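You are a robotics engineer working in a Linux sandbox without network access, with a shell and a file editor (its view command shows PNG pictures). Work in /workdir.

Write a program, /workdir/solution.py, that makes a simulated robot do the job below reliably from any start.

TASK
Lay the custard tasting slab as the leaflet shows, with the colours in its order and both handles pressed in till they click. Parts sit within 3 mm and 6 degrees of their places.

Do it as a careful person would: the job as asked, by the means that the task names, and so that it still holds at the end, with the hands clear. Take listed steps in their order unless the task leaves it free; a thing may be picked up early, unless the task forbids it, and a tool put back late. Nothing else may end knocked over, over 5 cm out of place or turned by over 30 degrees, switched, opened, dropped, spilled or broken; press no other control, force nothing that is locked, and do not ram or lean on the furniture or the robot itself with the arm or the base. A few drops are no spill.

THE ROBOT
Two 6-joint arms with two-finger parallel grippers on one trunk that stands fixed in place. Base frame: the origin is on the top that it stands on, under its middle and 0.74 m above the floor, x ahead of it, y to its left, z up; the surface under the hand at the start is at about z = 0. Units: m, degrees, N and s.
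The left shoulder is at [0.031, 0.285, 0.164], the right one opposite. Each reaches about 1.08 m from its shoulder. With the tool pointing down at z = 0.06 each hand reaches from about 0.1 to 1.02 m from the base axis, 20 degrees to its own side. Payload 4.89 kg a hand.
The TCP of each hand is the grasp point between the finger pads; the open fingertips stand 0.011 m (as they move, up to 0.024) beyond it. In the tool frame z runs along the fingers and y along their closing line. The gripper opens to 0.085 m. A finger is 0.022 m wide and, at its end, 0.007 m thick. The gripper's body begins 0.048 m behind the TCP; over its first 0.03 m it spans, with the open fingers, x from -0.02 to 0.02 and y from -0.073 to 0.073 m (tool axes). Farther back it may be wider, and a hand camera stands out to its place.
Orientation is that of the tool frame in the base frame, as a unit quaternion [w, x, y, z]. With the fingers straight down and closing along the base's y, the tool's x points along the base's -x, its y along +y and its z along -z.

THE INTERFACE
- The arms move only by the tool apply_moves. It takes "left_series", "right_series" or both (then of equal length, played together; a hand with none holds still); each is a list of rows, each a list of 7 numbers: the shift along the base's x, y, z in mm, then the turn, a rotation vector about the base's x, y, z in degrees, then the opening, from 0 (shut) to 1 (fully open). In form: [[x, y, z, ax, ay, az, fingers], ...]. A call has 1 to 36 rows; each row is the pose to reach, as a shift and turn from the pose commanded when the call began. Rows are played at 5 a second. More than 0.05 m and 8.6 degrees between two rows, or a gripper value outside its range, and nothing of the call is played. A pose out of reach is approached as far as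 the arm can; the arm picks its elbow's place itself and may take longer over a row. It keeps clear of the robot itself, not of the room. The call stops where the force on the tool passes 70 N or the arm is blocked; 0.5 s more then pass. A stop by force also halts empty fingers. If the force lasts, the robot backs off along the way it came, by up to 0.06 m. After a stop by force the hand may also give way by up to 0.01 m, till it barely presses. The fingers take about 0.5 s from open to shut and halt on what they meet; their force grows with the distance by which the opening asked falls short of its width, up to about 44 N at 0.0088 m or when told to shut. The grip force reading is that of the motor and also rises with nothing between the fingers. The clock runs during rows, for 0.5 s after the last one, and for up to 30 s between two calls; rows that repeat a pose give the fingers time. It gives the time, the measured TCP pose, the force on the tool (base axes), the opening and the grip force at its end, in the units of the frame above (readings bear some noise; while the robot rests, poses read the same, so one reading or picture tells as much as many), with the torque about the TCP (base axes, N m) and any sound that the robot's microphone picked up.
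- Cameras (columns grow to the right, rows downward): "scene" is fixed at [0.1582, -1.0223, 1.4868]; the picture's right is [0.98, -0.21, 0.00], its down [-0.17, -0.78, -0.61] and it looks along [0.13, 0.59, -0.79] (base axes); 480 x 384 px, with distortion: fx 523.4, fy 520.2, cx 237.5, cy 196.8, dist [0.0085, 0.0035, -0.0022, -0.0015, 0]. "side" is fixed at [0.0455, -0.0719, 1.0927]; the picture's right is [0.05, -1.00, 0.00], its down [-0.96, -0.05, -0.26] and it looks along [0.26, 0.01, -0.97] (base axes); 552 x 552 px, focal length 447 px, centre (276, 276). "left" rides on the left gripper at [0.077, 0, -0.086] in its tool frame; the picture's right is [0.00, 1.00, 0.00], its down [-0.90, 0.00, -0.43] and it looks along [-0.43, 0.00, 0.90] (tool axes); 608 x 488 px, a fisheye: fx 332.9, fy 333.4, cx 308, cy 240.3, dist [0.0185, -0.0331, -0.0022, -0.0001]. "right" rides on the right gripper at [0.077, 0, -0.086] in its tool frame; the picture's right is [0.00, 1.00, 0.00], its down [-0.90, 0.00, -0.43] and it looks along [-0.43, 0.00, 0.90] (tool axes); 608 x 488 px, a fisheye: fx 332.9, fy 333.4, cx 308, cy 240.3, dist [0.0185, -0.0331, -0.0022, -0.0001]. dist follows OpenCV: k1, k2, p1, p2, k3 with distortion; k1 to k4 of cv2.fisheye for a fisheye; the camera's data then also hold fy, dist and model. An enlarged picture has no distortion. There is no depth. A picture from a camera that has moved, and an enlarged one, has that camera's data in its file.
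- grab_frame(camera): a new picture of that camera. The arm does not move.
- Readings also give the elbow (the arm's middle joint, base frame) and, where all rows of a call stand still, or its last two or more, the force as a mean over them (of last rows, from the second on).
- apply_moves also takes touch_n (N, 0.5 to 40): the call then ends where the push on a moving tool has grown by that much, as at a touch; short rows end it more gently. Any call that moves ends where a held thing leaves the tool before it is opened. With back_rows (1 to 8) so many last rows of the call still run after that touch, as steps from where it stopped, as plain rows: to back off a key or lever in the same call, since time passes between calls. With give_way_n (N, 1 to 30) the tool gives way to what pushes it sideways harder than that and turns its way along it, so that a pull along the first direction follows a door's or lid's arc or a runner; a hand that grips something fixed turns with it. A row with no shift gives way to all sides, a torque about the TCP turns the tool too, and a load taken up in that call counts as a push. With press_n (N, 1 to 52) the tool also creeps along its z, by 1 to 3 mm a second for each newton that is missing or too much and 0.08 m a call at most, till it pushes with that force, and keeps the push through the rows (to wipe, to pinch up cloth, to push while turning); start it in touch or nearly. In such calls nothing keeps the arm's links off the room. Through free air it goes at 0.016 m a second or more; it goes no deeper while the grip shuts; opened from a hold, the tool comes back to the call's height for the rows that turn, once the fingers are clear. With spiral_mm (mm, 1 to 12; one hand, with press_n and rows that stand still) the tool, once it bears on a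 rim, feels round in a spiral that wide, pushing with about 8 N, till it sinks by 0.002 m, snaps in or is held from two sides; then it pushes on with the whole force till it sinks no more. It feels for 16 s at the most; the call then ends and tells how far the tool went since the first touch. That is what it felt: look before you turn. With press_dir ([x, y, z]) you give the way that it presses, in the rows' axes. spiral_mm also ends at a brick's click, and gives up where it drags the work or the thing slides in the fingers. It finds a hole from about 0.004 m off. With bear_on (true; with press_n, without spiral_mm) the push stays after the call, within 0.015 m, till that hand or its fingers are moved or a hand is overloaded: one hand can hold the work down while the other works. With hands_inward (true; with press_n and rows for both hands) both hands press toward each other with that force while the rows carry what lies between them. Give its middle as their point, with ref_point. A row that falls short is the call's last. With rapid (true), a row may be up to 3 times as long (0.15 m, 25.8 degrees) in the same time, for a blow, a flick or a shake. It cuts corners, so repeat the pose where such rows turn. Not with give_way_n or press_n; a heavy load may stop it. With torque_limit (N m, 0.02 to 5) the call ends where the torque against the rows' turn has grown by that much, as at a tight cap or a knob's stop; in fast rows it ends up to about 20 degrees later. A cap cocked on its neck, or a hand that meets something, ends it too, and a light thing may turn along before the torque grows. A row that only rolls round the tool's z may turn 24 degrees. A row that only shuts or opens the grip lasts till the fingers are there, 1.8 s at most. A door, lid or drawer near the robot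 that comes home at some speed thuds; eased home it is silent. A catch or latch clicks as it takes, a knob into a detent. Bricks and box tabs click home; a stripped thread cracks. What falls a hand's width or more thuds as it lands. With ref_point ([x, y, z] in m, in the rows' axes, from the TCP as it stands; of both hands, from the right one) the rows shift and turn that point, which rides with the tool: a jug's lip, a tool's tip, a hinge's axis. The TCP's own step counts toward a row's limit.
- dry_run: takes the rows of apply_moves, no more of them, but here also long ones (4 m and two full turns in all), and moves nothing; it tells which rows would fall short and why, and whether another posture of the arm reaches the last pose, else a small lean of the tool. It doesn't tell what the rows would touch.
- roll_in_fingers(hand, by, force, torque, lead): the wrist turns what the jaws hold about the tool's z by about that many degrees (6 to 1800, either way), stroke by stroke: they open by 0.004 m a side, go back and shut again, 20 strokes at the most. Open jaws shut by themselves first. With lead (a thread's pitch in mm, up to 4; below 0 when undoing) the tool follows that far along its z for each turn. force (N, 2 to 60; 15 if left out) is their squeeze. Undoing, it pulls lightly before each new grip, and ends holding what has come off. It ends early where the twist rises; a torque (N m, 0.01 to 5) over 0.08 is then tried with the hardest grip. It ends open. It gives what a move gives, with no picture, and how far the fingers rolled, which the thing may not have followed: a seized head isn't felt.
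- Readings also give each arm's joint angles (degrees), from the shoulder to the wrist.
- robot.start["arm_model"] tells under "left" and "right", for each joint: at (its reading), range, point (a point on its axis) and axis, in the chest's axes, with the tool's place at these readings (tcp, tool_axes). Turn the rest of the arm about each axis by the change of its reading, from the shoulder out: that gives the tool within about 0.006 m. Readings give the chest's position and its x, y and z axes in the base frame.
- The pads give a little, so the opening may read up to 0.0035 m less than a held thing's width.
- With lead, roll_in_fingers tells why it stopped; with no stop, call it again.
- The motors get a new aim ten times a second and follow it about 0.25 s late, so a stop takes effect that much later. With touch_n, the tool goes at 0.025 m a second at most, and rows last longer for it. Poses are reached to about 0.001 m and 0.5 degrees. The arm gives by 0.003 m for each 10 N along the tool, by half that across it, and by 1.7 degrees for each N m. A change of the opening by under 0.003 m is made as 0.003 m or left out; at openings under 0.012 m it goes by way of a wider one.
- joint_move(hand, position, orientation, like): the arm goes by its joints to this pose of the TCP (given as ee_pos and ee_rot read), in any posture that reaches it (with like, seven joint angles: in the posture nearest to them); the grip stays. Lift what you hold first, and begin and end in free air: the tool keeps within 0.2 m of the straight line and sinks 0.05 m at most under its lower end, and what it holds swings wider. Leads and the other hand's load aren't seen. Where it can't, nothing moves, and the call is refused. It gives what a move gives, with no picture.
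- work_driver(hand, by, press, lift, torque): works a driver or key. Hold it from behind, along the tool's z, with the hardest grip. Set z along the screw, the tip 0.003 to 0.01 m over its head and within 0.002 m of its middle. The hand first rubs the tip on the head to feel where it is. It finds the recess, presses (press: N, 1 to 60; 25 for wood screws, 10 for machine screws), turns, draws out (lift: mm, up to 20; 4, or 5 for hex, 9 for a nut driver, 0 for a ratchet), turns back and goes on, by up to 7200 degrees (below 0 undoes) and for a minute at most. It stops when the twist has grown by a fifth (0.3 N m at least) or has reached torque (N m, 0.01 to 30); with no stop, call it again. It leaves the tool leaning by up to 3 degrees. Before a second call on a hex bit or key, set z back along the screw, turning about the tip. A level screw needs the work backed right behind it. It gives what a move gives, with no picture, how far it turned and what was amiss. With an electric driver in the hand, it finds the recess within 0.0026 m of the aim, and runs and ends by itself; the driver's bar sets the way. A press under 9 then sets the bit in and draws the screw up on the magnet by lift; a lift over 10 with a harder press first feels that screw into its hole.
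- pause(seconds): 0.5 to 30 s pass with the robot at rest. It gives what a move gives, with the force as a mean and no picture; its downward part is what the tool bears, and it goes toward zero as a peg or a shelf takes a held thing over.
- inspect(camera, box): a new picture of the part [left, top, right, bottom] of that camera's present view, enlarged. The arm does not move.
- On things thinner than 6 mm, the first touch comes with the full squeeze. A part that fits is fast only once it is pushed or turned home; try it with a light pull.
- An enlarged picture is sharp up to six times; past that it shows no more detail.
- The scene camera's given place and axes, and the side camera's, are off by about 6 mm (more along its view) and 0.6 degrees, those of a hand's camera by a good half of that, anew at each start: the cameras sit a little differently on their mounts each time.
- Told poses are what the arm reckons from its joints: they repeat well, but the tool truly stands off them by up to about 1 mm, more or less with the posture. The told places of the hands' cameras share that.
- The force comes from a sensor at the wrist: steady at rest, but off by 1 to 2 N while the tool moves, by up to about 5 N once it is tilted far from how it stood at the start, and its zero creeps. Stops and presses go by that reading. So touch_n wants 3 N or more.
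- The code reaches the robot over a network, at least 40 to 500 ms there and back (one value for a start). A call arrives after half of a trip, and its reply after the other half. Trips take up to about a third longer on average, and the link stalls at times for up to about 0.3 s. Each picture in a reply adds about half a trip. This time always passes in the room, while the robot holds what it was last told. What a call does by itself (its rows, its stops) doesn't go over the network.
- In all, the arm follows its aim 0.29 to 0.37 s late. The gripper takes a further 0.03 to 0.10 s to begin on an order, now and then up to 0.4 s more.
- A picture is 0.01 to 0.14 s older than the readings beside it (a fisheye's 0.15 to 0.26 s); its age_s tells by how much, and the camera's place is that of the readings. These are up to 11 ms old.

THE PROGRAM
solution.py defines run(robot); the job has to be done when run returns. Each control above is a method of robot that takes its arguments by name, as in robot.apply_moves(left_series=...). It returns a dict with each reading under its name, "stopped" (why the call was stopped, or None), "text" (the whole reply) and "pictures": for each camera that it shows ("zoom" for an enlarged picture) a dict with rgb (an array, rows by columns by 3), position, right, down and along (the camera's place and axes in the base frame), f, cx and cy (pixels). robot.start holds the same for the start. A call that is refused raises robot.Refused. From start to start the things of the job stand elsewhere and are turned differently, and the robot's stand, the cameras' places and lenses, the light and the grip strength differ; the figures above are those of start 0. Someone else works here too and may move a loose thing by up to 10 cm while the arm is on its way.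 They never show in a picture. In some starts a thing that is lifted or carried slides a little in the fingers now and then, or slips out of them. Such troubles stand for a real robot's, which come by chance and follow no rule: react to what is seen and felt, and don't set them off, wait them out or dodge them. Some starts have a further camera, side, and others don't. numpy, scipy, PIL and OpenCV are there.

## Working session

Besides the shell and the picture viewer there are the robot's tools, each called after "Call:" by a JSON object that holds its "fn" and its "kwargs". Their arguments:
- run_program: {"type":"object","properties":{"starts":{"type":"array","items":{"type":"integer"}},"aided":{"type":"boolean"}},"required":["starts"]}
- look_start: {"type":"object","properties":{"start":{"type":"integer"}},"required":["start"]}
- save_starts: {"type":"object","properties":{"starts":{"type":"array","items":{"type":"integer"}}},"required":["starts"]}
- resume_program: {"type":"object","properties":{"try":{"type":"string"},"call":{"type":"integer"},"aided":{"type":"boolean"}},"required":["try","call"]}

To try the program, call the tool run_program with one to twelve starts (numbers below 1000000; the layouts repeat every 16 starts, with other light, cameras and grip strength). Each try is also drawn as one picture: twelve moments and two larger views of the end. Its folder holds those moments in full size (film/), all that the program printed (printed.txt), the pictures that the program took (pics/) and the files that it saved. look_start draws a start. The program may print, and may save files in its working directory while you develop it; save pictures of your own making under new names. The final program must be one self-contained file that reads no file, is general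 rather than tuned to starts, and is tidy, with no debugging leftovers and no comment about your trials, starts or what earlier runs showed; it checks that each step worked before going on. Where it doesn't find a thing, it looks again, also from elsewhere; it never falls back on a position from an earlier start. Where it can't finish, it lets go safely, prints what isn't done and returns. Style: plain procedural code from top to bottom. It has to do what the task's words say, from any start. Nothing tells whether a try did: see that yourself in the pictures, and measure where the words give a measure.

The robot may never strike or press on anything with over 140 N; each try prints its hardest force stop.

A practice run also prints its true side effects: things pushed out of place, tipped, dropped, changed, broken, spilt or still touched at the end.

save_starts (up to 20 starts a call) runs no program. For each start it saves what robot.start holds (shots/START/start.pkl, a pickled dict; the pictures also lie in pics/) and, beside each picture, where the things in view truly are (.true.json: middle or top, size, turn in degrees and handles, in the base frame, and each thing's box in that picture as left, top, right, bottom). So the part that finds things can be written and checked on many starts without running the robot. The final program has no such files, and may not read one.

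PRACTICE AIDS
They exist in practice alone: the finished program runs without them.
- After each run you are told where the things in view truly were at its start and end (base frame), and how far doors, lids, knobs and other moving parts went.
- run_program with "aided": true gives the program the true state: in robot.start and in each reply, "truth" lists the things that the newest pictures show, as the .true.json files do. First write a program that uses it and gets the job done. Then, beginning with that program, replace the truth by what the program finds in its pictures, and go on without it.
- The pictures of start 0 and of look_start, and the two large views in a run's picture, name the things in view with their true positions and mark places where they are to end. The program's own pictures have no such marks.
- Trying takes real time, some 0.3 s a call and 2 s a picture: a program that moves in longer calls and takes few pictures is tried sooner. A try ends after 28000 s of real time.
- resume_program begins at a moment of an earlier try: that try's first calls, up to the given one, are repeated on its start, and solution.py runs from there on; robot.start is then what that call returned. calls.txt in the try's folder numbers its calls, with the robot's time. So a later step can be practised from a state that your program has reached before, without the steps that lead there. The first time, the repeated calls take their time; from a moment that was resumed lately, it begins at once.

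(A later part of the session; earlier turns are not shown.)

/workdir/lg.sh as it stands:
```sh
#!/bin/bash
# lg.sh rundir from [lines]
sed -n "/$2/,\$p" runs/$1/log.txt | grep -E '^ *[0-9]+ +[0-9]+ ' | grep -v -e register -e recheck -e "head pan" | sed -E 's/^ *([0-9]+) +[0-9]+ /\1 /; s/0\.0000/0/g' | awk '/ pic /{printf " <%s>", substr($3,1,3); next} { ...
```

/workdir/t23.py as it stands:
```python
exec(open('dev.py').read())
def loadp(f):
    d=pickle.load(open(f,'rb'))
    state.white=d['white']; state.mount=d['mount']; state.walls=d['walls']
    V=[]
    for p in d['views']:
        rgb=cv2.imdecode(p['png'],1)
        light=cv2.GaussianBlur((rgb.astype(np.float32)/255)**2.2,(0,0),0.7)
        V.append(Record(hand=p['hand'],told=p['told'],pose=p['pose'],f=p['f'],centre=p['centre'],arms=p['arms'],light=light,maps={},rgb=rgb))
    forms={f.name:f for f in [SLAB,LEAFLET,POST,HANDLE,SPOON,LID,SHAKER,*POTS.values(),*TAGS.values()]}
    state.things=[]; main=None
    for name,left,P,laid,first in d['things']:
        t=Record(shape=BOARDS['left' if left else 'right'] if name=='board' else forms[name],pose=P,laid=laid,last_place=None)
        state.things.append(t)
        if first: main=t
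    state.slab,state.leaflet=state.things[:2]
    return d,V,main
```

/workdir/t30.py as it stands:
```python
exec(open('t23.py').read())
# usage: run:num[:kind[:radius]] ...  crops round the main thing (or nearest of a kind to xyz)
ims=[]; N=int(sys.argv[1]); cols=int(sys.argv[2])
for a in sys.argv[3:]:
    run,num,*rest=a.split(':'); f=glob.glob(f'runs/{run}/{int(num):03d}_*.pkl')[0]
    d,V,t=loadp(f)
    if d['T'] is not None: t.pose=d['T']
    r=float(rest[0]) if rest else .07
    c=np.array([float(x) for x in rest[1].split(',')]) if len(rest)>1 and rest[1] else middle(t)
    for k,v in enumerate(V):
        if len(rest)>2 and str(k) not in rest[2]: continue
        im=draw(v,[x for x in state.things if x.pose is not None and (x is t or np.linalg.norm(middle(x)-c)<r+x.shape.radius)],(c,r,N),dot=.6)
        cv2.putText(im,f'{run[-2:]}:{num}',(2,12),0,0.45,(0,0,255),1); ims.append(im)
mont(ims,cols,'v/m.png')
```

Call:
{"fn": "run_program", "kwargs": {"starts": [98,99,100,101,102,103,104,106,107,108,109,110]}}

```text
start 98: the program ran to its end; ended at 1134 s after 610 calls; force stops 0; side effects: none; picture: runs/016_start98/film.png
truly, at the start (base frame, m): marble slab middle [0.37, 0.055, 0.011], turned -90.0 degrees; yellow custard pot middle [0.253, 0.384, 0.027], turned -90.0 degrees; yellow flavour tag middle [0.293, -0.17, 0.027], turned -90.0 degrees; brown custard pot middle [0.362, 0.375, 0.027], turned -40.0 degrees; brown flavour tag middle [0.233, -0.17, 0.027], turned -90.0 degrees; pink custard pot middle [0.253, 0.472, 0.027], turned -90.0 degrees; pink flavour tag middle [0.293, -0.235, 0.027], turned -90.0 degrees; green custard pot middle [0.34, 0.472, 0.027], turned -90.0 degrees; green flavour tag middle [0.233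, -0.235, 0.027], turned -90.0 degrees; glass lid middle [0.416, 0.472, 0.024], turned -90.0 degrees; glass lid middle [0.518, 0.5, 0.024], turned -22.0 degrees; glass lid middle [0.451, 0.303, 0.024], turned 16.0 degrees; glass lid middle [0.496, 0.384, 0.024], turned -90.0 degrees; tasting spoon middle [0.453, -0.18, 0.024], turned -90.0 degrees; tasting spoon middle [0.453, -0.233, 0.024], turned -90.0 degrees; tasting spoon middle [0.453, -0.286, 0.024], turned -90.0 degrees
truly, at the end (base frame, m): marble slab middle [0.37, 0.055, 0.011], turned -89.0 degrees; yellow custard pot middle [0.364, 0.16, 0.032], turned -146.0 degrees; yellow flavour tag middle [0.305, 0.159, 0.031], turned -89.0 degrees; brown custard pot middle [0.365, 0.09, 0.032], turned -106.0 degrees; brown flavour tag middle [0.305, 0.09, 0.031], turned -89.0 degrees; pink custard pot middle [0.366, 0.02, 0.032], turned -170.0 degrees; pink flavour tag middle [0.306, 0.019, 0.031], turned -90.0 degrees; green custard pot middle [0.367, -0.05, 0.032], turned 177.0 degrees; green flavour tag middle [0.307, -0.05, 0.031], turned -89.0 degrees; glass lid middle [0.366, 0.019, 0.059], turned -175.0 degrees; glass lid middle [0.368, -0.05, 0.059], turned -116.0 degrees; glass lid middle [0.366, 0.16, 0.059], turned -21.0 degrees; glass lid middle [0.366, 0.089, 0.059], turned -157.0 degrees; tasting spoon middle [0.427, 0.171, 0.061], turned -89.0 degrees; tasting spoon middle [0.426, 0.113, 0.061], turned -88.0 degrees; tasting spoon middle [0.427, -0.003, 0.061], turned -87.0 degrees
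spoon at 58 mm: the spoon has shifted in the hand
The slab is laid.

start 99: the program ran to its end; ended at 1163 s after 677 calls; force stops 0; side effects: none; picture: runs/016_start99/film.png
truly, at the start (base frame, m): marble slab middle [0.403, 0.058, 0.011], turned -90.0 degrees; yellow custard pot middle [0.253, 0.384, 0.027], turned -90.0 degrees; yellow flavour tag middle [0.293, -0.17, 0.027], turned -90.0 degrees; brown custard pot middle [0.392, 0.384, 0.027], turned 33.0 degrees; brown flavour tag middle [0.233, -0.17, 0.027], turned -90.0 degrees; pink custard pot middle [0.253, 0.472, 0.027], turned -90.0 degrees; pink flavour tag middle [0.293, -0.235, 0.027], turned -90.0 degrees; green custard pot middle [0.34, 0.472, 0.027], turned -90.0 degrees; green flavour tag middle [0.233, -0.235, 0.027], turned -90.0 degrees; glass lid middle [0.416, 0.472, 0.024], turned -90.0 degrees; glass lid middle [0.507, 0.505, 0.024], turned 162.0 degrees; glass lid middle [0.382, 0.298, 0.024], turned 1.0 degrees; glass lid middle [0.496, 0.384, 0.024], turned -90.0 degrees; tasting spoon middle [0.452, -0.18, 0.024], turned -90.0 degrees; tasting spoon middle [0.452, -0.233, 0.024], turned -90.0 degrees; tasting spoon middle [0.452, -0.286, 0.024], turned -90.0 degrees
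truly, at the end (base frame, m): marble slab middle [0.403, 0.058, 0.011], turned -90.0 degrees; yellow custard pot middle [0.398, 0.163, 0.032], turned 164.0 degrees; yellow flavour tag middle [0.339, 0.164, 0.031], turned -90.0 degrees; brown custard pot middle [0.399, 0.093, 0.032], turned 64.0 degrees; brown flavour tag middle [0.339, 0.093, 0.031], turned -90.0 degrees; pink custard pot middle [0.399, 0.024, 0.032], turned 121.0 degrees; pink flavour tag middle [0.339, 0.023, 0.031], turned -90.0 degrees; green custard pot middle [0.398, -0.046, 0.032], turned -93.0 degrees; green flavour tag middle [0.339, -0.046, 0.031], turned -90.0 degrees; glass lid middle [0.399, 0.024, 0.059], turned -87.0 degrees; glass lid middle [0.399, -0.047, 0.059], turned -4.0 degrees; glass lid middle [0.399, 0.163, 0.059], turned 37.0 degrees; glass lid middle [0.399, 0.093, 0.059], turned -71.0 degrees; tasting spoon middle [0.46, 0.173, 0.061], turned -90.0 degrees; tasting spoon middle [0.46, 0.117, 0.061], turned -89.0 degrees; tasting spoon middle [0.461, 0.0, 0.061], turned -90.0 degrees
spoon at -58 mm: the spoon does not sit right
spoon at 115 mm: the spoon has shifted in the hand
The slab is laid.

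start 100: the program ran to its end; ended at 1240 s after 650 calls; force stops 0; side effects: none; picture: runs/016_start100/film.png
truly, at the start (base frame, m): marble slab middle [0.325, 0.076, 0.011], turned -95.0 degrees; yellow custard pot middle [0.22, 0.369, 0.027], turned 2.0 degrees; yellow flavour tag middle [0.239, -0.199, 0.027], turned -88.0 degrees; brown custard pot middle [0.29, 0.384, 0.027], turned -90.0 degrees; brown flavour tag middle [0.179, -0.201, 0.027], turned -88.0 degrees; pink custard pot middle [0.203, 0.472, 0.027], turned -90.0 degrees; pink flavour tag middle [0.241, -0.264, 0.027], turned -89.0 degrees; green custard pot middle [0.29, 0.472, 0.027], turned -90.0 degrees; green flavour tag middle [0.182, -0.266, 0.027], turned -88.0 degrees; glass lid middle [0.366, 0.472, 0.024], turned -90.0 degrees; glass lid middle [0.465, 0.482, 0.024], turned 75.0 degrees; glass lid middle [0.366, 0.384, 0.024], turned -90.0 degrees; glass lid middle [0.488, 0.391, 0.022], turned -44.0 degrees; tasting spoon middle [0.399, -0.203, 0.024], turned -88.0 degrees; tasting spoon middle [0.401, -0.256, 0.024], turned -88.0 degrees; tasting spoon middle [0.403, -0.309, 0.024], turned -88.0 degrees
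truly, at the end (base frame, m): marble slab middle [0.325, 0.076, 0.011], turned -95.0 degrees; yellow custard pot middle [0.331, 0.181, 0.032], turned -98.0 degrees; yellow flavour tag middle [0.271, 0.186, 0.031], turned -95.0 degrees; brown custard pot middle [0.324, 0.111, 0.032], turned -166.0 degrees; brown flavour tag middle [0.265, 0.117, 0.031], turned -95.0 degrees; pink custard pot middle [0.318, 0.042, 0.032], turned 146.0 degrees; pink flavour tag middle [0.259, 0.047, 0.031], turned -95.0 degrees; green custard pot middle [0.313, -0.028, 0.032], turned 148.0 degrees; green flavour tag middle [0.253, -0.024, 0.031], turned -95.0 degrees; glass lid middle [0.324, 0.111, 0.059], turned 123.0 degrees; glass lid middle [0.313, -0.029, 0.059], turned -58.0 degrees; glass lid middle [0.331, 0.18, 0.059], turned 149.0 degrees; glass lid middle [0.318, 0.041, 0.059], turned -3.0 degrees; tasting spoon middle [0.393, 0.186, 0.061], turned -96.0 degrees; tasting spoon middle [0.388, 0.128, 0.061], turned -96.0 degrees; tasting spoon middle [0.378, 0.013, 0.061], turned -95.0 degrees
lid at -105 mm: the lid slipped out
green tag at 105 mm: the green tag is not where it was
The slab is laid.

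start 101: the program ran to its end; ended at 1180 s after 679 calls; force stops 0; side effects: none; picture: runs/016_start101/film.png
truly, at the start (base frame, m): marble slab middle [0.387, 0.058, 0.011], turned -89.0 degrees; yellow custard pot middle [0.253, 0.384, 0.027], turned -90.0 degrees; yellow flavour tag middle [0.279, -0.174, 0.027], turned -91.0 degrees; brown custard pot middle [0.34, 0.384, 0.027], turned -90.0 degrees; brown flavour tag middle [0.219, -0.173, 0.027], turned -91.0 degrees; pink custard pot middle [0.253, 0.472, 0.027], turned -90.0 degrees; pink flavour tag middle [0.277, -0.239, 0.027], turned -91.0 degrees; green custard pot middle [0.34, 0.472, 0.027], turned -90.0 degrees; green flavour tag middle [0.217, -0.238, 0.027], turned -91.0 degrees; glass lid middle [0.416, 0.472, 0.024], turned -90.0 degrees; glass lid middle [0.496, 0.472, 0.024], turned -90.0 degrees; glass lid middle [0.452, 0.293, 0.024], turned -172.0 degrees; glass lid middle [0.496, 0.384, 0.024], turned -90.0 degrees; tasting spoon middle [0.438, -0.188, 0.024], turned -91.0 degrees; tasting spoon middle [0.437, -0.241, 0.024], turned -91.0 degrees; tasting spoon middle [0.436, -0.294, 0.024], turned -91.0 degrees
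truly, at the end (base frame, m): marble slab middle [0.387, 0.058, 0.011], turned -89.0 degrees; yellow custard pot middle [0.381, 0.163, 0.032], turned -20.0 degrees; yellow flavour tag middle [0.321, 0.162, 0.031], turned -89.0 degrees; brown custard pot middle [0.382, 0.092, 0.032], turned -158.0 degrees; brown flavour tag middle [0.322, 0.091, 0.031], turned -89.0 degrees; pink custard pot middle [0.384, 0.023, 0.032], turned -48.0 degrees; pink flavour tag middle [0.323, 0.022, 0.031], turned -89.0 degrees; green custard pot middle [0.385, -0.047, 0.032], turned -174.0 degrees; green flavour tag middle [0.325, -0.049, 0.031], turned -89.0 degrees; glass lid middle [0.384, 0.022, 0.059], turned -159.0 degrees; glass lid middle [0.386, -0.047, 0.059], turned -161.0 degrees; glass lid middle [0.382, 0.163, 0.059], turned 159.0 degrees; glass lid middle [0.383, 0.093, 0.059], turned -132.0 degrees; tasting spoon middle [0.443, 0.173, 0.061], turned -91.0 degrees; tasting spoon middle [0.444, 0.118, 0.061], turned -88.0 degrees; tasting spoon middle [0.447, 0.001, 0.061], turned -89.0 degrees
green pot at 105 mm: the green pot slipped out
brown tag at -35 mm: the brown tag does not sit right
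spoon at 115 mm: the spoon has shifted in the hand
The slab is laid.

start 102: the program crashed; ended at 1264 s after 786 calls; force stops 0; side effects: none; picture: runs/016_start102/film.png
truly, at the start (base frame, m): marble slab middle [0.403, 0.012, 0.011], turned -86.0 degrees; yellow custard pot middle [0.253, 0.334, 0.027], turned -90.0 degrees; yellow flavour tag middle [0.26, -0.283, 0.027], turned -77.0 degrees; brown custard pot middle [0.34, 0.334, 0.027], turned -90.0 degrees; brown flavour tag middle [0.202, -0.297, 0.027], turned -77.0 degrees; pink custard pot middle [0.253, 0.422, 0.027], turned -90.0 degrees; pink flavour tag middle [0.275, -0.347, 0.027], turned -77.0 degrees; green custard pot middle [0.34, 0.422, 0.027], turned -90.0 degrees; green flavour tag middle [0.216, -0.36, 0.027], turned -77.0 degrees; glass lid middle [0.416, 0.422, 0.024], turned -90.0 degrees; glass lid middle [0.541, 0.449, 0.021], turned -131.0 degrees; glass lid middle [0.416, 0.334, 0.024], turned -90.0 degrees; glass lid middle [0.519, 0.316, 0.024], turned -9.0 degrees; tasting spoon middle [0.418, -0.257, 0.024], turned -77.0 degrees; tasting spoon middle [0.43, -0.308, 0.024], turned -77.0 degrees; tasting spoon middle [0.442, -0.36, 0.024], turned -77.0 degrees
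truly, at the end (base frame, m): marble slab middle [0.403, 0.012, 0.011], turned -86.0 degrees; yellow custard pot middle [0.392, 0.117, 0.032], turned -16.0 degrees; yellow flavour tag middle [0.332, 0.113, 0.031], turned -87.0 degrees; brown custard pot middle [0.397, 0.047, 0.032], turned -168.0 degrees; brown flavour tag middle [0.337, 0.043, 0.031], turned -87.0 degrees; pink custard pot middle [0.401, -0.023, 0.032], turned -25.0 degrees; pink flavour tag middle [0.341, -0.027, 0.031], turned -87.0 degrees; green custard pot middle [0.406, -0.092, 0.032], turned -177.0 degrees; green flavour tag middle [0.346, -0.096, 0.031], turned -87.0 degrees; glass lid middle [0.401, -0.023, 0.059], turned -167.0 degrees; glass lid middle [0.406, -0.093, 0.059], turned 169.0 degrees; glass lid middle [0.393, 0.116, 0.059], turned -131.0 degrees; glass lid middle [0.397, 0.047, 0.059], turned -78.0 degrees; tasting spoon middle [0.452, 0.131, 0.061], turned -89.0 degrees; tasting spoon middle [0.456, 0.074, 0.061], turned -88.0 degrees; tasting spoon middle [0.464, -0.042, 0.061], turned -85.0 degrees
brown tag at -35 mm: the brown tag does not sit right
brown tag at -35 mm: the brown tag does not sit right
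brown tag at -35 mm: the brown tag does not sit right
brown tag at -35 mm: the brown tag does not sit right
spoon at -115 mm: the spoon does not sit right
spoon at -58 mm: the spoon does not sit right
Traceback (most recent call last):
  File "solution.py", line 1791, in run
    inspect_slab(jobs)
    ~~~~~~~~~~~~^^^^^^
  File "solution.py", line 1773, in inspect_slab
    near = [job for job in jobs if job.shape.kind != 'pot' and (middle(job.thing) - state.slab.pose[:3, 3])[1] * SIDE[hand] > 0]
                                                                ~~~~~~^^^^^^^^^^^
  File "solution.py", line 1043, in middle
    return apply(thing.pose, thing.shape.middle)
  File "solution.py", line 47, in apply
    return np.asarray(points) @ T[:3, :3].T + T[:3, 3]
                                ~^^^^^^^^
TypeError: 'NoneType' object is not subscriptable

start 103: the program ran to its end; ended at 1107 s after 669 calls; force stops 0; side effects: none; picture: runs/016_start103/film.png
truly, at the start (base frame, m): marble slab middle [0.391, 0.068, 0.011], turned -93.0 degrees; yellow custard pot middle [0.253, 0.384, 0.027], turned -90.0 degrees; yellow flavour tag middle [0.293, -0.17, 0.027], turned -90.0 degrees; brown custard pot middle [0.34, 0.384, 0.027], turned -90.0 degrees; brown flavour tag middle [0.233, -0.17, 0.027], turned -90.0 degrees; pink custard pot middle [0.253, 0.472, 0.027], turned -90.0 degrees; pink flavour tag middle [0.293, -0.235, 0.027], turned -90.0 degrees; green custard pot middle [0.34, 0.472, 0.027], turned -90.0 degrees; green flavour tag middle [0.233, -0.235, 0.027], turned -90.0 degrees; glass lid middle [0.399, 0.303, 0.024], turned -69.0 degrees; glass lid middle [0.527, 0.525, 0.022], turned -141.0 degrees; glass lid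 middle [0.416, 0.384, 0.024], turned -90.0 degrees; glass lid middle [0.495, 0.307, 0.024], turned -91.0 degrees; tasting spoon middle [0.452, -0.18, 0.024], turned -90.0 degrees; tasting spoon middle [0.452, -0.233, 0.024], turned -90.0 degrees; tasting spoon middle [0.452, -0.286, 0.024], turned -90.0 degrees
truly, at the end (base frame, m): marble slab middle [0.391, 0.068, 0.011], turned -93.0 degrees; yellow custard pot middle [0.391, 0.173, 0.032], turned 159.0 degrees; yellow flavour tag middle [0.332, 0.175, 0.031], turned -93.0 degrees; brown custard pot middle [0.389, 0.103, 0.032], turned -79.0 degrees; brown flavour tag middle [0.328, 0.106, 0.031], turned -93.0 degrees; pink custard pot middle [0.385, 0.034, 0.032], turned 107.0 degrees; pink flavour tag middle [0.325, 0.036, 0.031], turned -93.0 degrees; green custard pot middle [0.382, -0.036, 0.032], turned -85.0 degrees; green flavour tag middle [0.322, -0.034, 0.031], turned -93.0 degrees; glass lid middle [0.392, 0.173, 0.059], turned -71.0 degrees; glass lid middle [0.382, -0.037, 0.059], turned 151.0 degrees; glass lid middle [0.385, 0.034, 0.059], turned -89.0 degrees; glass lid middle [0.388, 0.104, 0.059], turned -88.0 degrees; tasting spoon middle [0.453, 0.181, 0.061], turned -92.0 degrees; tasting spoon middle [0.451, 0.123, 0.061], turned -93.0 degrees; tasting spoon middle [0.445, 0.008, 0.061], turned -92.0 degrees
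The slab is laid.

start 104: the program ran to its end; ended at 1149 s after 638 calls; force stops 0; side effects: none; picture: runs/016_start104/film.png
truly, at the start (base frame, m): marble slab middle [0.408, -0.038, 0.011], turned -83.0 degrees; yellow custard pot middle [0.253, 0.284, 0.027], turned -90.0 degrees; yellow flavour tag middle [0.293, -0.27, 0.027], turned -90.0 degrees; brown custard pot middle [0.34, 0.284, 0.027], turned -90.0 degrees; brown flavour tag middle [0.233, -0.27, 0.027], turned -90.0 degrees; pink custard pot middle [0.253, 0.372, 0.027], turned -90.0 degrees; pink flavour tag middle [0.293, -0.335, 0.027], turned -90.0 degrees; green custard pot middle [0.34, 0.372, 0.027], turned -90.0 degrees; green flavour tag middle [0.233, -0.335, 0.027], turned -90.0 degrees; glass lid middle [0.416, 0.372, 0.024], turned -90.0 degrees; glass lid middle [0.542, 0.372, 0.021], turned -93.0 degrees; glass lid middle [0.419, 0.299, 0.024], turned 8.0 degrees; glass lid middle [0.527, 0.257, 0.024], turned 10.0 degrees; tasting spoon middle [0.453, -0.28, 0.024], turned -90.0 degrees; tasting spoon middle [0.453, -0.333, 0.024], turned -90.0 degrees; tasting spoon middle [0.453, -0.386, 0.024], turned -90.0 degrees
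truly, at the end (base frame, m): marble slab middle [0.408, -0.038, 0.011], turned -83.0 degrees; yellow custard pot middle [0.391, 0.066, 0.032], turned 4.0 degrees; yellow flavour tag middle [0.331, 0.057, 0.031], turned -83.0 degrees; brown custard pot middle [0.4, -0.004, 0.032], turned -147.0 degrees; brown flavour tag middle [0.34, -0.012, 0.031], turned -83.0 degrees; pink custard pot middle [0.408, -0.073, 0.032], turned -20.0 degrees; pink flavour tag middle [0.349, -0.081, 0.031], turned -82.0 degrees; green custard pot middle [0.418, -0.143, 0.032], turned -153.0 degrees; green flavour tag middle [0.358, -0.15, 0.031], turned -82.0 degrees; glass lid middle [0.409, -0.074, 0.059], turned -156.0 degrees; glass lid middle [0.418, -0.144, 0.059], turned -149.0 degrees; glass lid middle [0.391, 0.065, 0.059], turned -39.0 degrees; glass lid middle [0.4, -0.005, 0.059], turned -46.0 degrees; tasting spoon middle [0.451, 0.083, 0.061], turned -82.0 degrees; tasting spoon middle [0.458, 0.026, 0.061], turned -82.0 degrees; tasting spoon middle [0.473, -0.088, 0.061], turned -82.0 degrees
spoon at -115 mm: the spoon has shifted in the hand
spoon at -58 mm: the spoon has shifted in the hand
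The slab is laid.

start 106: the program ran to its end; ended at 1185 s after 623 calls; force stops 0; side effects: none; picture: runs/016_start106/film.png
truly, at the start (base frame, m): marble slab middle [0.363, -0.027, 0.011], turned -94.0 degrees; yellow custard pot middle [0.253, 0.284, 0.027], turned -90.0 degrees; yellow flavour tag middle [0.287, -0.286, 0.027], turned -91.0 degrees; brown custard pot middle [0.34, 0.284, 0.027], turned -90.0 degrees; brown flavour tag middle [0.227, -0.285, 0.027], turned -91.0 degrees; pink custard pot middle [0.253, 0.372, 0.027], turned -90.0 degrees; pink flavour tag middle [0.286, -0.351, 0.027], turned -91.0 degrees; green custard pot middle [0.34, 0.372, 0.027], turned -90.0 degrees; green flavour tag middle [0.226, -0.35, 0.027], turned -91.0 degrees; glass lid middle [0.476, 0.205, 0.024], turned -166.0 degrees; glass lid middle [0.522, 0.387, 0.024], turned 56.0 degrees; glass lid middle [0.454, 0.298, 0.024], turned 23.0 degrees; glass lid middle [0.432, 0.428, 0.021], turned -175.0 degrees; tasting spoon middle [0.446, -0.297, 0.024], turned -91.0 degrees; tasting spoon middle [0.446, -0.35, 0.024], turned -91.0 degrees; tasting spoon middle [0.445, -0.403, 0.024], turned -91.0 degrees
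truly, at the end (base frame, m): marble slab middle [0.363, -0.027, 0.011], turned -94.0 degrees; yellow custard pot middle [0.367, 0.079, 0.032], turned -16.0 degrees; yellow flavour tag middle [0.307, 0.083, 0.031], turned -94.0 degrees; brown custard pot middle [0.362, 0.008, 0.032], turned -69.0 degrees; brown flavour tag middle [0.302, 0.013, 0.031], turned -94.0 degrees; pink custard pot middle [0.356, -0.061, 0.032], turned -37.0 degrees; pink flavour tag middle [0.297, -0.056, 0.031], turned -95.0 degrees; green custard pot middle [0.352, -0.131, 0.032], turned 123.0 degrees; green flavour tag middle [0.291, -0.126, 0.031], turned -94.0 degrees; glass lid middle [0.367, 0.079, 0.059], turned -143.0 degrees; glass lid middle [0.357, -0.061, 0.059], turned 66.0 degrees; glass lid middle [0.362, 0.009, 0.059], turned 41.0 degrees; glass lid middle [0.351, -0.132, 0.059], turned -43.0 degrees; tasting spoon middle [0.429, 0.084, 0.061], turned -96.0 degrees; tasting spoon middle [0.424, 0.027, 0.061], turned -95.0 degrees; tasting spoon middle [0.416, -0.09, 0.061], turned -97.0 degrees
shaker at 0 mm: the shaker is not where it was
The slab is laid.

start 107: the program ran to its end; ended at 1559 s after 745 calls; force stops 0; side effects: none; picture: runs/016_start107/film.png
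truly, at the start (base frame, m): marble slab middle [0.42, 0.013, 0.011], turned -90.0 degrees; yellow custard pot middle [0.253, 0.334, 0.027], turned -90.0 degrees; yellow flavour tag middle [0.283, -0.229, 0.027], turned -88.0 degrees; brown custard pot middle [0.44, 0.322, 0.027], turned -2.0 degrees; brown flavour tag middle [0.223, -0.231, 0.027], turned -88.0 degrees; pink custard pot middle [0.253, 0.422, 0.027], turned -90.0 degrees; pink flavour tag middle [0.285, -0.294, 0.027], turned -88.0 degrees; green custard pot middle [0.325, 0.331, 0.027], turned -173.0 degrees; green flavour tag middle [0.225, -0.296, 0.027], turned -88.0 degrees; glass lid middle [0.416, 0.422, 0.024], turned -90.0 degrees; glass lid middle [0.527, 0.363, 0.024], turned 104.0 degrees; glass lid middle [0.394, 0.244, 0.024], turned 166.0 degrees; glass lid middle [0.537, 0.273, 0.022], turned -86.0 degrees; tasting spoon middle [0.442, -0.233, 0.024], turned -88.0 degrees; tasting spoon middle [0.444, -0.286, 0.024], turned -88.0 degrees; tasting spoon middle [0.446, -0.339, 0.024], turned -88.0 degrees
truly, at the end (base frame, m): marble slab middle [0.42, 0.013, 0.011], turned -90.0 degrees; yellow custard pot middle [0.416, 0.117, 0.032], turned -168.0 degrees; yellow flavour tag middle [0.356, 0.118, 0.031], turned -90.0 degrees; brown custard pot middle [0.416, 0.048, 0.032], turned -90.0 degrees; brown flavour tag middle [0.356, 0.048, 0.031], turned -90.0 degrees; pink custard pot middle [0.416, -0.022, 0.032], turned -172.0 degrees; pink flavour tag middle [0.356, -0.022, 0.031], turned -90.0 degrees; green custard pot middle [0.416, -0.093, 0.032], turned 101.0 degrees; green flavour tag middle [0.356, -0.092, 0.031], turned -90.0 degrees; glass lid middle [0.416, -0.093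, 0.059], turned 165.0 degrees; glass lid middle [0.416, -0.023, 0.059], turned -5.0 degrees; glass lid middle [0.416, 0.117, 0.059], turned 107.0 degrees; glass lid middle [0.416, 0.047, 0.059], turned -133.0 degrees; tasting spoon middle [0.478, 0.127, 0.061], turned -91.0 degrees; tasting spoon middle [0.478, 0.071, 0.061], turned -90.0 degrees; tasting spoon middle [0.478, -0.045, 0.061], turned -89.0 degrees
handle at 162 mm: the handle has shifted in the hand
lid at -35 mm: the lid is not where it was
green tag at 105 mm: the green tag does not go into its place
shaker at 0 mm: the shaker slipped out
spoon at -115 mm: the spoon has shifted in the hand
The slab is laid.

start 108: the program ran to its end; ended at 1225 s after 634 calls; force stops 0; side effects: none; picture: runs/016_start108/film.png
truly, at the start (base frame, m): marble slab middle [0.396, 0.066, 0.011], turned -89.0 degrees; yellow custard pot middle [0.253, 0.384, 0.027], turned -90.0 degrees; yellow flavour tag middle [0.293, -0.17, 0.027], turned -90.0 degrees; brown custard pot middle [0.391, 0.394, 0.027], turned 148.0 degrees; brown flavour tag middle [0.233, -0.17, 0.027], turned -90.0 degrees; pink custard pot middle [0.253, 0.472, 0.027], turned -90.0 degrees; pink flavour tag middle [0.293, -0.235, 0.027], turned -90.0 degrees; green custard pot middle [0.34, 0.472, 0.027], turned -90.0 degrees; green flavour tag middle [0.233, -0.235, 0.027], turned -90.0 degrees; glass lid middle [0.416, 0.472, 0.024], turned -90.0 degrees; glass lid middle [0.511, 0.473, 0.024], turned -3.0 degrees; glass lid middle [0.433, 0.303, 0.024], turned 3.0 degrees; glass lid middle [0.496, 0.384, 0.024], turned -90.0 degrees; tasting spoon middle [0.452, -0.18, 0.024], turned -90.0 degrees;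 tasting spoon middle [0.452, -0.233, 0.024], turned -90.0 degrees; tasting spoon middle [0.452, -0.286, 0.024], turned -90.0 degrees
truly, at the end (base frame, m): marble slab middle [0.396, 0.066, 0.011], turned -89.0 degrees; yellow custard pot middle [0.391, 0.171, 0.032], turned -178.0 degrees; yellow flavour tag middle [0.331, 0.17, 0.031], turned -89.0 degrees; brown custard pot middle [0.392, 0.101, 0.032], turned 40.0 degrees; brown flavour tag middle [0.332, 0.1, 0.031], turned -89.0 degrees; pink custard pot middle [0.393, 0.032, 0.032], turned 156.0 degrees; pink flavour tag middle [0.333, 0.03, 0.031], turned -89.0 degrees; green custard pot middle [0.395, -0.039, 0.032], turned 139.0 degrees; green flavour tag middle [0.335, -0.04, 0.031], turned -89.0 degrees; glass lid middle [0.393, 0.031, 0.059], turned 154.0 degrees; glass lid middle [0.394, -0.039, 0.059], turned -122.0 degrees; glass lid middle [0.391, 0.17, 0.059], turned -103.0 degrees; glass lid middle [0.391, 0.101, 0.059], turned 166.0 degrees; tasting spoon middle [0.452, 0.182, 0.061], turned -87.0 degrees; tasting spoon middle [0.453, 0.125, 0.061], turned -90.0 degrees; tasting spoon middle [0.455, 0.009, 0.061], turned -89.0 degrees
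spoon at 58 mm: the spoon has shifted in the hand
The slab is laid.

start 109: the program ran to its end; ended at 1163 s after 646 calls; force stops 0; side effects: none; picture: runs/016_start109/film.png
truly, at the start (base frame, m): marble slab middle [0.378, 0.02, 0.011], turned -90.0 degrees; yellow custard pot middle [0.253, 0.334, 0.027], turned -90.0 degrees; yellow flavour tag middle [0.274, -0.217, 0.027], turned -87.0 degrees; brown custard pot middle [0.34, 0.334, 0.027], turned -90.0 degrees; brown flavour tag middle [0.214, -0.219, 0.027], turned -87.0 degrees; pink custard pot middle [0.253, 0.422, 0.027], turned -90.0 degrees; pink flavour tag middle [0.277, -0.282, 0.027], turned -87.0 degrees; green custard pot middle [0.421, 0.258, 0.027], turned 72.0 degrees; green flavour tag middle [0.217, -0.284, 0.027], turned -87.0 degrees; glass lid middle [0.242, 0.18, 0.015], turned -6.0 degrees; glass lid middle [0.496, 0.398, 0.024], turned -22.0 degrees; glass lid middle [0.416, 0.334, 0.024], turned -90.0 degrees; glass lid middle [0.337, 0.447, 0.024], turned 49.0 degrees; tasting spoon middle [0.434, -0.22, 0.024], turned -87.0 degrees; tasting spoon middle [0.436, -0.272, 0.024], turned -87.0 degrees; tasting spoon middle [0.439, -0.325, 0.024], turned -87.0 degrees
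truly, at the end (base frame, m): marble slab middle [0.378, 0.02, 0.011], turned -90.0 degrees; yellow custard pot middle [0.374, 0.124, 0.032], turned 158.0 degrees; yellow flavour tag middle [0.314, 0.125, 0.031], turned -90.0 degrees; brown custard pot middle [0.374, 0.054, 0.032], turned -141.0 degrees; brown flavour tag middle [0.314, 0.056, 0.031], turned -90.0 degrees; pink custard pot middle [0.374, -0.016, 0.032], turned 139.0 degrees; pink flavour tag middle [0.314, -0.015, 0.031], turned -90.0 degrees; green custard pot middle [0.375, -0.084, 0.032], turned 19.0 degrees; green flavour tag middle [0.314, -0.085, 0.031], turned -90.0 degrees; glass lid middle [0.375, 0.054, 0.059], turned 27.0 degrees; glass lid middle [0.375, -0.015, 0.059], turned -37.0 degrees; glass lid middle [0.375, 0.124, 0.059], turned -99.0 degrees; glass lid middle [0.375, -0.085, 0.059], turned -4.0 degrees; tasting spoon middle [0.436, 0.135, 0.061], turned -92.0 degrees; tasting spoon middle [0.436, 0.077, 0.061], turned -90.0 degrees; tasting spoon middle [0.435, -0.038, 0.061], turned -87.0 degrees
The slab is laid.

start 110: the program ran to its end; ended at 1153 s after 641 calls; force stops 0; side effects: none; picture: runs/016_start110/film.png
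truly, at the start (base frame, m): marble slab middle [0.392, 0.06, 0.011], turned 96.0 degrees; yellow custard pot middle [0.253, 0.384, 0.027], turned -90.0 degrees; yellow flavour tag middle [0.275, -0.217, 0.027], turned -84.0 degrees; brown custard pot middle [0.376, 0.32, 0.027], turned 74.0 degrees; brown flavour tag middle [0.215, -0.223, 0.027], turned -84.0 degrees; pink custard pot middle [0.253, 0.472, 0.027], turned -90.0 degrees; pink flavour tag middle [0.281, -0.282, 0.027], turned -84.0 degrees; green custard pot middle [0.34, 0.472, 0.027], turned -90.0 degrees; green flavour tag middle [0.221, -0.288, 0.027], turned -84.0 degrees; glass lid middle [0.416, 0.472, 0.024], turned -90.0 degrees; glass lid middle [0.496, 0.472, 0.024], turned -90.0 degrees; glass lid middle [0.463, 0.301, 0.024], turned -60.0 degrees; glass lid middle [0.496, 0.384, 0.024], turned -90.0 degrees; tasting spoon middle [0.435, -0.212, 0.024], turned -84.0 degrees; tasting spoon middle [0.44, -0.265, 0.024], turned -84.0 degrees; tasting spoon middle [0.445, -0.317, 0.024], turned -84.0 degrees
truly, at the end (base frame, m): marble slab middle [0.392, 0.06, 0.011], turned 96.0 degrees; yellow custard pot middle [0.406, -0.044, 0.032], turned -24.0 degrees; yellow flavour tag middle [0.466, -0.039, 0.031], turned -84.0 degrees; brown custard pot middle [0.399, 0.025, 0.032], turned 33.0 degrees; brown flavour tag middle [0.459, 0.032, 0.031], turned -85.0 degrees; pink custard pot middle [0.393, 0.095, 0.032], turned -47.0 degrees; pink flavour tag middle [0.453, 0.101, 0.031], turned 95.0 degrees; green custard pot middle [0.386, 0.165, 0.032], turned -157.0 degrees; green flavour tag middle [0.446, 0.17, 0.031], turned -84.0 degrees; glass lid middle [0.393, 0.095, 0.059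], turned -157.0 degrees; glass lid middle [0.387, 0.165, 0.059], turned -161.0 degrees; glass lid middle [0.407, -0.044, 0.059], turned -102.0 degrees; glass lid middle [0.4, 0.025, 0.059], turned -127.0 degrees; tasting spoon middle [0.346, -0.06, 0.061], turned 95.0 degrees; tasting spoon middle [0.34, -0.003, 0.061], turned 96.0 degrees; tasting spoon middle [0.329, 0.111, 0.061], turned 96.0 degrees
spoon at -115 mm: the spoon has shifted in the hand
spoon at 58 mm: the spoon has shifted in the hand
spoon at 115 mm: the left arm did not get through: it fell short
The slab is laid.
```

```bash
cd /workdir
./lg.sh 016_start102 'JOB brown tag' 50 | grep -v -e ' at mm' -e carry; ./lg.sh 016_start102 'JOB spoon at -115' 90 | grep -e verify -e MISHAP -e JOB
```

```text
612 JOB brown tag at -35 mm
612 plan brown tag [0.201 -0.297 0.0269] (left 1.3 [0 0 0.0280] 0.0190 0.736)
624 pregrasp brown tag 0.877 mm[0.7 0.0 0.0] deg[-0.2 1.3 -1.1] <041>
630 grip left brown tag 0.0028 0.0030 (0.800 0 0.400)
644 hold brown tag 0.987 mm[0.0 0.1 -1.0] deg[0.1 -0.1 0.0] <042>
649 lower 4 mm[-0.1 0.2 0.0] deg[-0.2 0.2 0.0] (1.4 0.500 0.800) True 0
655 verify brown tag (0.967 0.959) 0.0027 0.175 mm[-0.6 0.1 -2.6] deg[-0.1 0.1 0.0] <043>
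655 MISHAP brown tag at -35 mm the brown tag does not sit right
655 plan brown tag [0.336 0.0437 0.0292] (left 0.801 [0 0 0.0280] 0.0190 0.160)
660 pregrasp brown tag 0.996 mm[-0.2 -2.9 0.0] deg[-0.0 0.4 -0.6] <044>
665 grip left brown tag 0.0028 0.0030 (3.2 0.200 0.700)
674 hold brown tag 0.983 mm[2.4 0.1 -2.8] deg[-0.1 -0.0 -0.1] <045>
675 hold brown tag 0.971 mm[-0.4 -0.4 -0.4] deg[0.2 0.1 -0.0] <046>
680 lower 4 mm[0.3 0.3 7.7] deg[0.4 -0.2 -0.3] (0.700 -0.300 0.200) True 0
681 lower 7 mm[0.1 -0.0 0.8] deg[0.4 -0.2 -0.3] (0.800 -0.300 1.7) True 0
686 verify brown tag (0.944 0.962) 0.0027 0.438 mm[0.1 0.7 -2.6] deg[-0.1 -0.3 -0.3] <047>
686 MISHAP brown tag at -35 mm the brown tag does not sit right
686 plan brown tag [0.337 0.0442 0.0292] (left 0.801 [0 0 0.0280] 0.0190 0.325)
692 pregrasp brown tag 0.977 mm[-0.1 -2.8 0.0] deg[-0.1 0.5 -0.3] <048>
697 grip left brown tag 0.0028 0.0030 (1.8 -0.100 0.600)
705 hold brown tag 0.978 mm[2.5 0.0 -3.0] deg[-0.0 0.0 0.0] <049>
706 hold brown tag 0.987 mm[0.0 -0.1 0.3] deg[-0.0 -0.2 -0.3] <050>
712 lower 4 mm[-0.2 0.3 0.1] deg[-0.3 -0.0 0.0] (2.0 -0.200 1.5) True 0
717 verify brown tag (0.884 0.966) 0.0026 0.322 mm[-0.5 0.2 -2.6] deg[-0.1 0.1 -0.3] <051>
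717 MISHAP brown tag at -35 mm the brown tag does not sit right
717 plan brown tag [0.337 0.0438 0.0292] (left 0.801 [0 0 0.0280] 0.0190 0.173)
722 pregrasp brown tag 0.995 mm[-0.1 -2.8 0.0] deg[-0.1 0.3 -0.6] <052>
727 grip left brown tag 0.0032 0.0030 (3.8 0 0.100)
736 hold brown tag 0.969 mm[2.5 0.2 -3.0] deg[-0.1 -0.2 -0.2] <053>
737 hold brown tag 0.985 mm[-0.3 -0.3 0.4] deg[0.0 0.0 -0.0] <054>
743 lower 4 mm[-0.2 -0.2 0.1] deg[0.0 -0.0 -0.1] (1.4 0 1.2) True 0
748 verify brown tag (0.921 0.965) 0.0027 0.327 mm[-0.4 -0.2 -2.6] deg[-0.1 0.0 -0.3] <055>
748 MISHAP brown tag at -35 mm the brown tag does not sit right
748 plan brown tag [0.337 0.0433 0.0292] (left 0.801 [0 0 0.0280] 0.0190 0.0892)
752 pregrasp brown tag 0.988 mm[-0.1 -2.6 0.0] deg[-0.1 1.1 -0.6] <056>
758 grip left brown tag 0.0028 0.0030 (3.6 0.100 0.200)
766 hold brown tag 0.994 mm[2.3 0.1 -2.8] deg[0.0 0.1 0.0] <057>
767 hold brown tag 0.978 mm[-0.0 -0.3 0.2] deg[-0.1 -0.1 -0.2] <058>
772 lower 4 mm[-0.2 0.1 -0.1] deg[-0.3 -0.1 -0.3] (1.7 -0.400 0.900) True 0

896 JOB spoon at -115 mm
959 verify spoon (0.975 0.974 0.975 0.982 0.935 0.941 0.875) 0.0012 5.1 mm[0.1 0.4 -1.1] deg[-0.1 0.2 -5.1] <072>
971 verify spoon (0.939 0.920 0.951 0.932 0.929 0.900 0.830) 0.0017 5.7 mm[-0.0 0.9 -1.4] deg[-0.2 0.1 -5.7] <073>
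971 MISHAP spoon at -115 mm the spoon does not sit right
1006 verify spoon (0.936 0.942 0.931 0.924 0.845 0.827 0.836) 0.0022 2.0 mm[-0.8 1.7 -1.1] deg[-0.0 0.3 -2.0] <076>
1006 JOB spoon at -58 mm
1072 verify spoon (0.950 0.950 0.950 0.943 0.905 0.900 0.859) 0.0017 7.2 mm[0.8 0.2 -1.5] deg[0.1 0.1 -7.2] <080>
1084 verify spoon (0.976 0.982 0.980 0.976 0.855 0.864 0.849) 0.0017 7.9 mm[0.5 0.9 -1.3] deg[0.0 0.1 -7.9] <081>
1084 MISHAP spoon at -58 mm the spoon does not sit right
1121 verify spoon (0.968 0.968 0.962 0.962 0.848 0.879 0.872) 0.0006 2.1 mm[-0.4 0.1 -0.4] deg[-0.0 -0.0 -2.1] <084>
1121 JOB spoon at 58 mm
1176 verify spoon (0.959 0.964 0.958 0.959 0.917 0.893 0.916) 0.0009 2.6 mm[-0.4 -0.1 -0.7] deg[0.1 -0.2 -2.6] <088>
1188 verify spoon (0.958 0.958 0.958 0.958 0.937 0.911 0.917) 0.0009 0.142 mm[-0.6 0.0 -0.6] deg[0.1 -0.1 0.0] <089>
1188 JOB spoon at 115 mm
1255 verify spoon (0.956 0.979 0.979 0.979 0.844 0.835 0.830) 0.0012 0.911 mm[0.2 -1.1 -0.6] deg[0.2 0.1 0.9] <093>
1264 verify handle (0.989 0.989) 0.0004 0.335 mm[-0.2 0.3 0.2] deg[0.1 -0.3 -0.1]
1264 verify lid (0.943 0.944) 0.0013 0.429 mm[0.9 -0.9 0.2] deg[-0.2 0.4 0.2]
1264 verify lid (0.900 0.904) 0.0004 0.492 mm[0.4 0.0 -0.0] deg[-0.5 -0.2 0.6]
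1264 verify yellow tag (0.984 1.000) 0.0006 0.738 mm[-0.2 0.5 -0.3] deg[0.4 -0.2 -0.6]
1264 verify brown tag (0.711 0.712) 0.0023 4.0 mm[0.7 -1.5 -1.8] deg[-0.7 -3.8 -0.7]
1264 verify shaker (0.846 0.872) 0.0010 0.674 mm[0.5 -0.6 0.6] deg[0.2 -0.6 1.9]
1264 verify spoon (0.971 0.971 0.971 0.974 0.869 0.851 0.872) 0.0006 1.1 mm[-0.4 0.3 -0.3] deg[-0.0 -0.2 -1.1]
1264 verify spoon (0.935 0.927 0.944 0.940 0.868 0.869 0.867) 0.0004 2.5 mm[-0.0 0.1 -0.4] deg[0.2 -0.0 -2.5] <094>
```

```bash
cd /workdir && for r in runs/016_*; do echo "== $r"; grep -v -e register -e recheck $r/log.txt | grep -B4 'MISHAP.*shifted' | grep -E 'hold|pic|MISHAP' | cut -c11-140; done
```

```text
== runs/016_start100
== runs/016_start101
hold spoon 0.851 mm[1.7 -0.7 -0.2] deg[-19.2 -0.9 -0.4]
   pic 074_hold_spoon
MISHAP spoon at 115 mm the spoon has shifted in the hand
== runs/016_start102
== runs/016_start103
== runs/016_start104
hold spoon 0.897 mm[1.4 0.1 -0.3] deg[-21.5 -0.2 -0.2]
   pic 055_hold_spoon
MISHAP spoon at -115 mm the spoon has shifted in the hand
hold spoon 0.888 mm[2.7 -0.1 -0.4] deg[-18.9 -1.3 -0.4]
   pic 062_hold_spoon
MISHAP spoon at -58 mm the spoon has shifted in the hand
== runs/016_start106
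== runs/016_start107
hold handle 0.962 mm[0.8 0.1 -0.4] deg[-1.6 -0.1 -0.5]
   pic 011_hold_handle
MISHAP handle at 162 mm the handle has shifted in the hand
hold spoon 0.975 mm[1.3 -0.5 -0.8] deg[-15.7 -0.4 0.2]
   pic 063_hold_spoon
MISHAP spoon at -115 mm the spoon has shifted in the hand
== runs/016_start108
hold spoon 0.912 mm[1.1 -0.6 -2.6] deg[20.4 -0.2 0.0]
   pic 066_hold_spoon
MISHAP spoon at 58 mm the spoon has shifted in the hand
== runs/016_start109
== runs/016_start110
hold spoon 0.945 mm[1.9 -0.4 -0.9] deg[-5.8 0.5 -0.1]
   pic 054_hold_spoon
MISHAP spoon at -115 mm the spoon has shifted in the hand
hold spoon 0.851 mm[1.5 -0.6 -0.7] deg[4.4 -0.7 -0.1]
   pic 064_hold_spoon
MISHAP spoon at 58 mm the spoon has shifted in the hand
== runs/016_start98
hold spoon 0.942 mm[-0.3 -0.2 0.2] deg[-19.1 -0.7 0.2]
   pic 063_hold_spoon
MISHAP spoon at 58 mm the spoon has shifted in the hand
== runs/016_start99
hold spoon 0.877 mm[1.1 -0.5 -0.9] deg[-19.2 -0.5 -0.0]
   pic 074_hold_spoon
MISHAP spoon at 115 mm the spoon has shifted in the hand
```

```bash
cd /workdir && export OMP_NUM_THREADS=1 OPENBLAS_NUM_THREADS=1; python t30.py 300 6 016_start102:43:0.035 016_start102:47:0.035 016_start102:55:0.035 016_start102:94:0.035:0.337,0.043,0.031 016_start102:72:0.06 016_start102:80:0.06 016_start102:81:0.06 016_start102:45:0.035; ./lg.sh 016_start110 'JOB spoon at -115' 22; ./lg.sh 016_start110 'JOB spoon at 115' 22;  ./lg.sh 016_start107 'JOB handle at 162' 22
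```

```text
777 JOB spoon at -115 mm
777 plan spoon [0.435 -0.211 0.0233] (right 4.0 [0 0 -0.0220] 0.0248 0.0001)
787 pregrasp spoon 0.900 mm[2.4 -0.4 -0.2] deg[0.1 -0.2 -0.1] <053>
791 at mm[-0.1 0.3 -0.2] deg[0.2 -0.1 -0.4] (-0.100 0.100 1.5) False
792 grip right spoon 0.0088 0.0088 (-0.200 0.100 1.6)
794 carry right None 3.4
809 hold spoon 0.945 mm[1.9 -0.4 -0.9] deg[-5.8 0.5 -0.1] <054>
809 MISHAP spoon at -115 mm the spoon has shifted in the hand
809 carry right None 3.6
824 hold spoon 0.968 mm[-1.3 -0.3 0.7] deg[5.5 -1.4 0.2] <055>
831 grip left spoon 0.0083 0.0088 (1.7 -0.100 1.9)
834 carry left 0.501 None
854 hold spoon 0.899 mm[-0.2 0.6 0.2] deg[0.5 -1.5 -0.1] <056>
859 lower 4 mm[0.1 -0.4 0.1] deg[0.2 0.1 0.1] (-0.200 0.200 0.500) True 0
864 verify spoon (0.911 0.917 0.906 0.925 0.860 0.811 0.852) 0.0014 10.0 mm[0.4 1.0 -1.0] deg[-0.1 -0.2 10.0] <057>
870 grip left spoon 0.0083 0.0088 (0.200 -0.100 0.100)
877 verify spoon (0.930 0.948 0.930 0.919 0.844 0.839 0.826) 0.0017 0.145 mm[0.5 1.3 -1.1] deg[-0.1 -0.0 -0.0] <058>
877 JOB spoon at -58 mm
877 plan spoon [0.440 -0.264 0.0233] (right 3.9 [0 0 -0.0220] 0.0248 0.0001)
885 pregrasp spoon 0.914 mm[1.9 -0.4 -0.0] deg[-0.3 -0.0 -0.2] <059>
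890 at mm[-0.0 0.7 0.4] deg[0.5 -0.2 -0.3] (-0.400 0.200 1.4) False


1030 JOB spoon at 115 mm
1030 plan spoon [0.451 -0.370 0.0234] (right 3.8 [0 0 -0.0220] 0.0248 0.0001)
1040 pregrasp spoon 0.834 mm[1.5 -0.9 -0.2] deg[0.2 -0.3 -0.1] <068>
1045 at mm[0.1 -0.3 -0.5] deg[-0.2 -0.1 -0.0] (0 0.400 0.900) False
1046 grip right spoon 0.0083 0.0088 (0.100 0.200 1.3)
1048 carry right None 3.3
1063 hold spoon 0.983 mm[0.3 -0.6 -0.3] deg[-16.6 -0.2 -0.1] <069>
1066    | left 12 left hand out of reach, approached as far as the arm can: row 7 (row 7: joint 6 at its end (1 is at the shoulder); short by 0.005 m 
1066 MISHAP spoon at 115 mm the left arm did not get through: it fell short
1066 carry right None 3.3
1081 hold spoon 0.943 mm[0.5 0.0 0.2] deg[-3.4 1.1 -0.3] <070>
1088 grip left spoon 0.0083 0.0088 (-1.0 0.100 1.5)
1091 carry left 0.303 None
1103 hold spoon 0.870 mm[-0.1 0.3 -0.7] deg[0.0 -0.8 -0.0] <071>
1109 lower 4 mm[0.5 -0.1 -0.3] deg[0.3 0.4 -0.0] (0.100 0.200 0.500) True 0
1114 verify spoon (0.981 0.987 0.975 0.981 0.849 0.874 0.835) 0.0009 1.5 mm[-0.3 0.7 -0.5] deg[0.2 0.0 1.5] <072>
1129 verify handle (0.985 0.987) 0.0005 0.109 mm[-0.2 0.4 0.3] deg[-0.1 -0.0 -0.0]
1129 verify lid (0.925 0.917) 0.0012 0.154 mm[1.0 -0.7 0.1] deg[-0.2 0.0 -0.9]
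1129 verify lid (0.948 0.953) 0.0012 0.716 mm[1.3 -0.0 -0.2] deg[-0.6 -0.4 -0.4]
1129 verify pink tag (0.999 0.999) 0.0008 0.507 mm[0.6 -0.5 0.1] deg[0.1 -0.2 -0.4]
1129 verify green tag (0.938 0.943) 0.0007 0.363 mm[0.7 -0.2 0.1] deg[0.2 -0.1 0.3]


216 JOB handle at 162 mm
216 plan handle [0.336 -0.429 0.0119] (right 4.6 [0 0.0190 0] 0.0250 13.8)
228 pregrasp handle 0.983 mm[-0.1 -0.1 0.4] deg[0.3 -0.1 -0.1] <010>
234 at mm[0.1 0.2 -0.1] deg[-0.1 -0.0 -0.4] (0.300 -0.700 0.200) False
236 grip right handle 0.0092 0.0090 (0.600 -0.700 0.200)
239 carry right None 3.5
253 hold handle 0.962 mm[0.8 0.1 -0.4] deg[-1.6 -0.1 -0.5] <011>
253 MISHAP handle at 162 mm the handle has shifted in the hand
253 carry right None 3.5
272 hold handle 0.933 mm[0.5 0.0 2.0] deg[-1.8 -2.2 -0.5] <012>
281 grip left handle 0.0092 0.0090 (-1.8 -0.100 1.0)
285 carry left 0.662 None
308 hold handle 0.979 mm[0.1 -1.1 -1.9] deg[1.8 0.3 0.4] <013>
316 lower 4 mm[0.1 -0.6 1.6] deg[-0.2 0.4 -0.1] (0 -0.800 1.8) True 0
317 lower 16 mm[0.2 -0.9 1.3] deg[-0.2 0.3 -0.1] (-0.600 -1.1 10.9) False 0
319    | left 2 heard: snap
319 lower 24 mm[0.2 -0.7 0.3] deg[-0.4 0.3 -0.1] (-2.4 1.4 20.6) False 1
326 verify handle (0.999 0.999) 0.0005 0.325 mm[0.1 -0.2 0.3] deg[-0.3 -0.0 0.1] <014>
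326 JOB yellow pot at -105 mm
326 plan yellow pot [0.253 0.334 0.0271] (left 0.948 [0 0 0.0300] 0.0722 15.2)
336 pregrasp yellow pot 0.951 mm[0.2 -0.5 0.2] deg[-0.0 -1.2 -0.1] <015>
```

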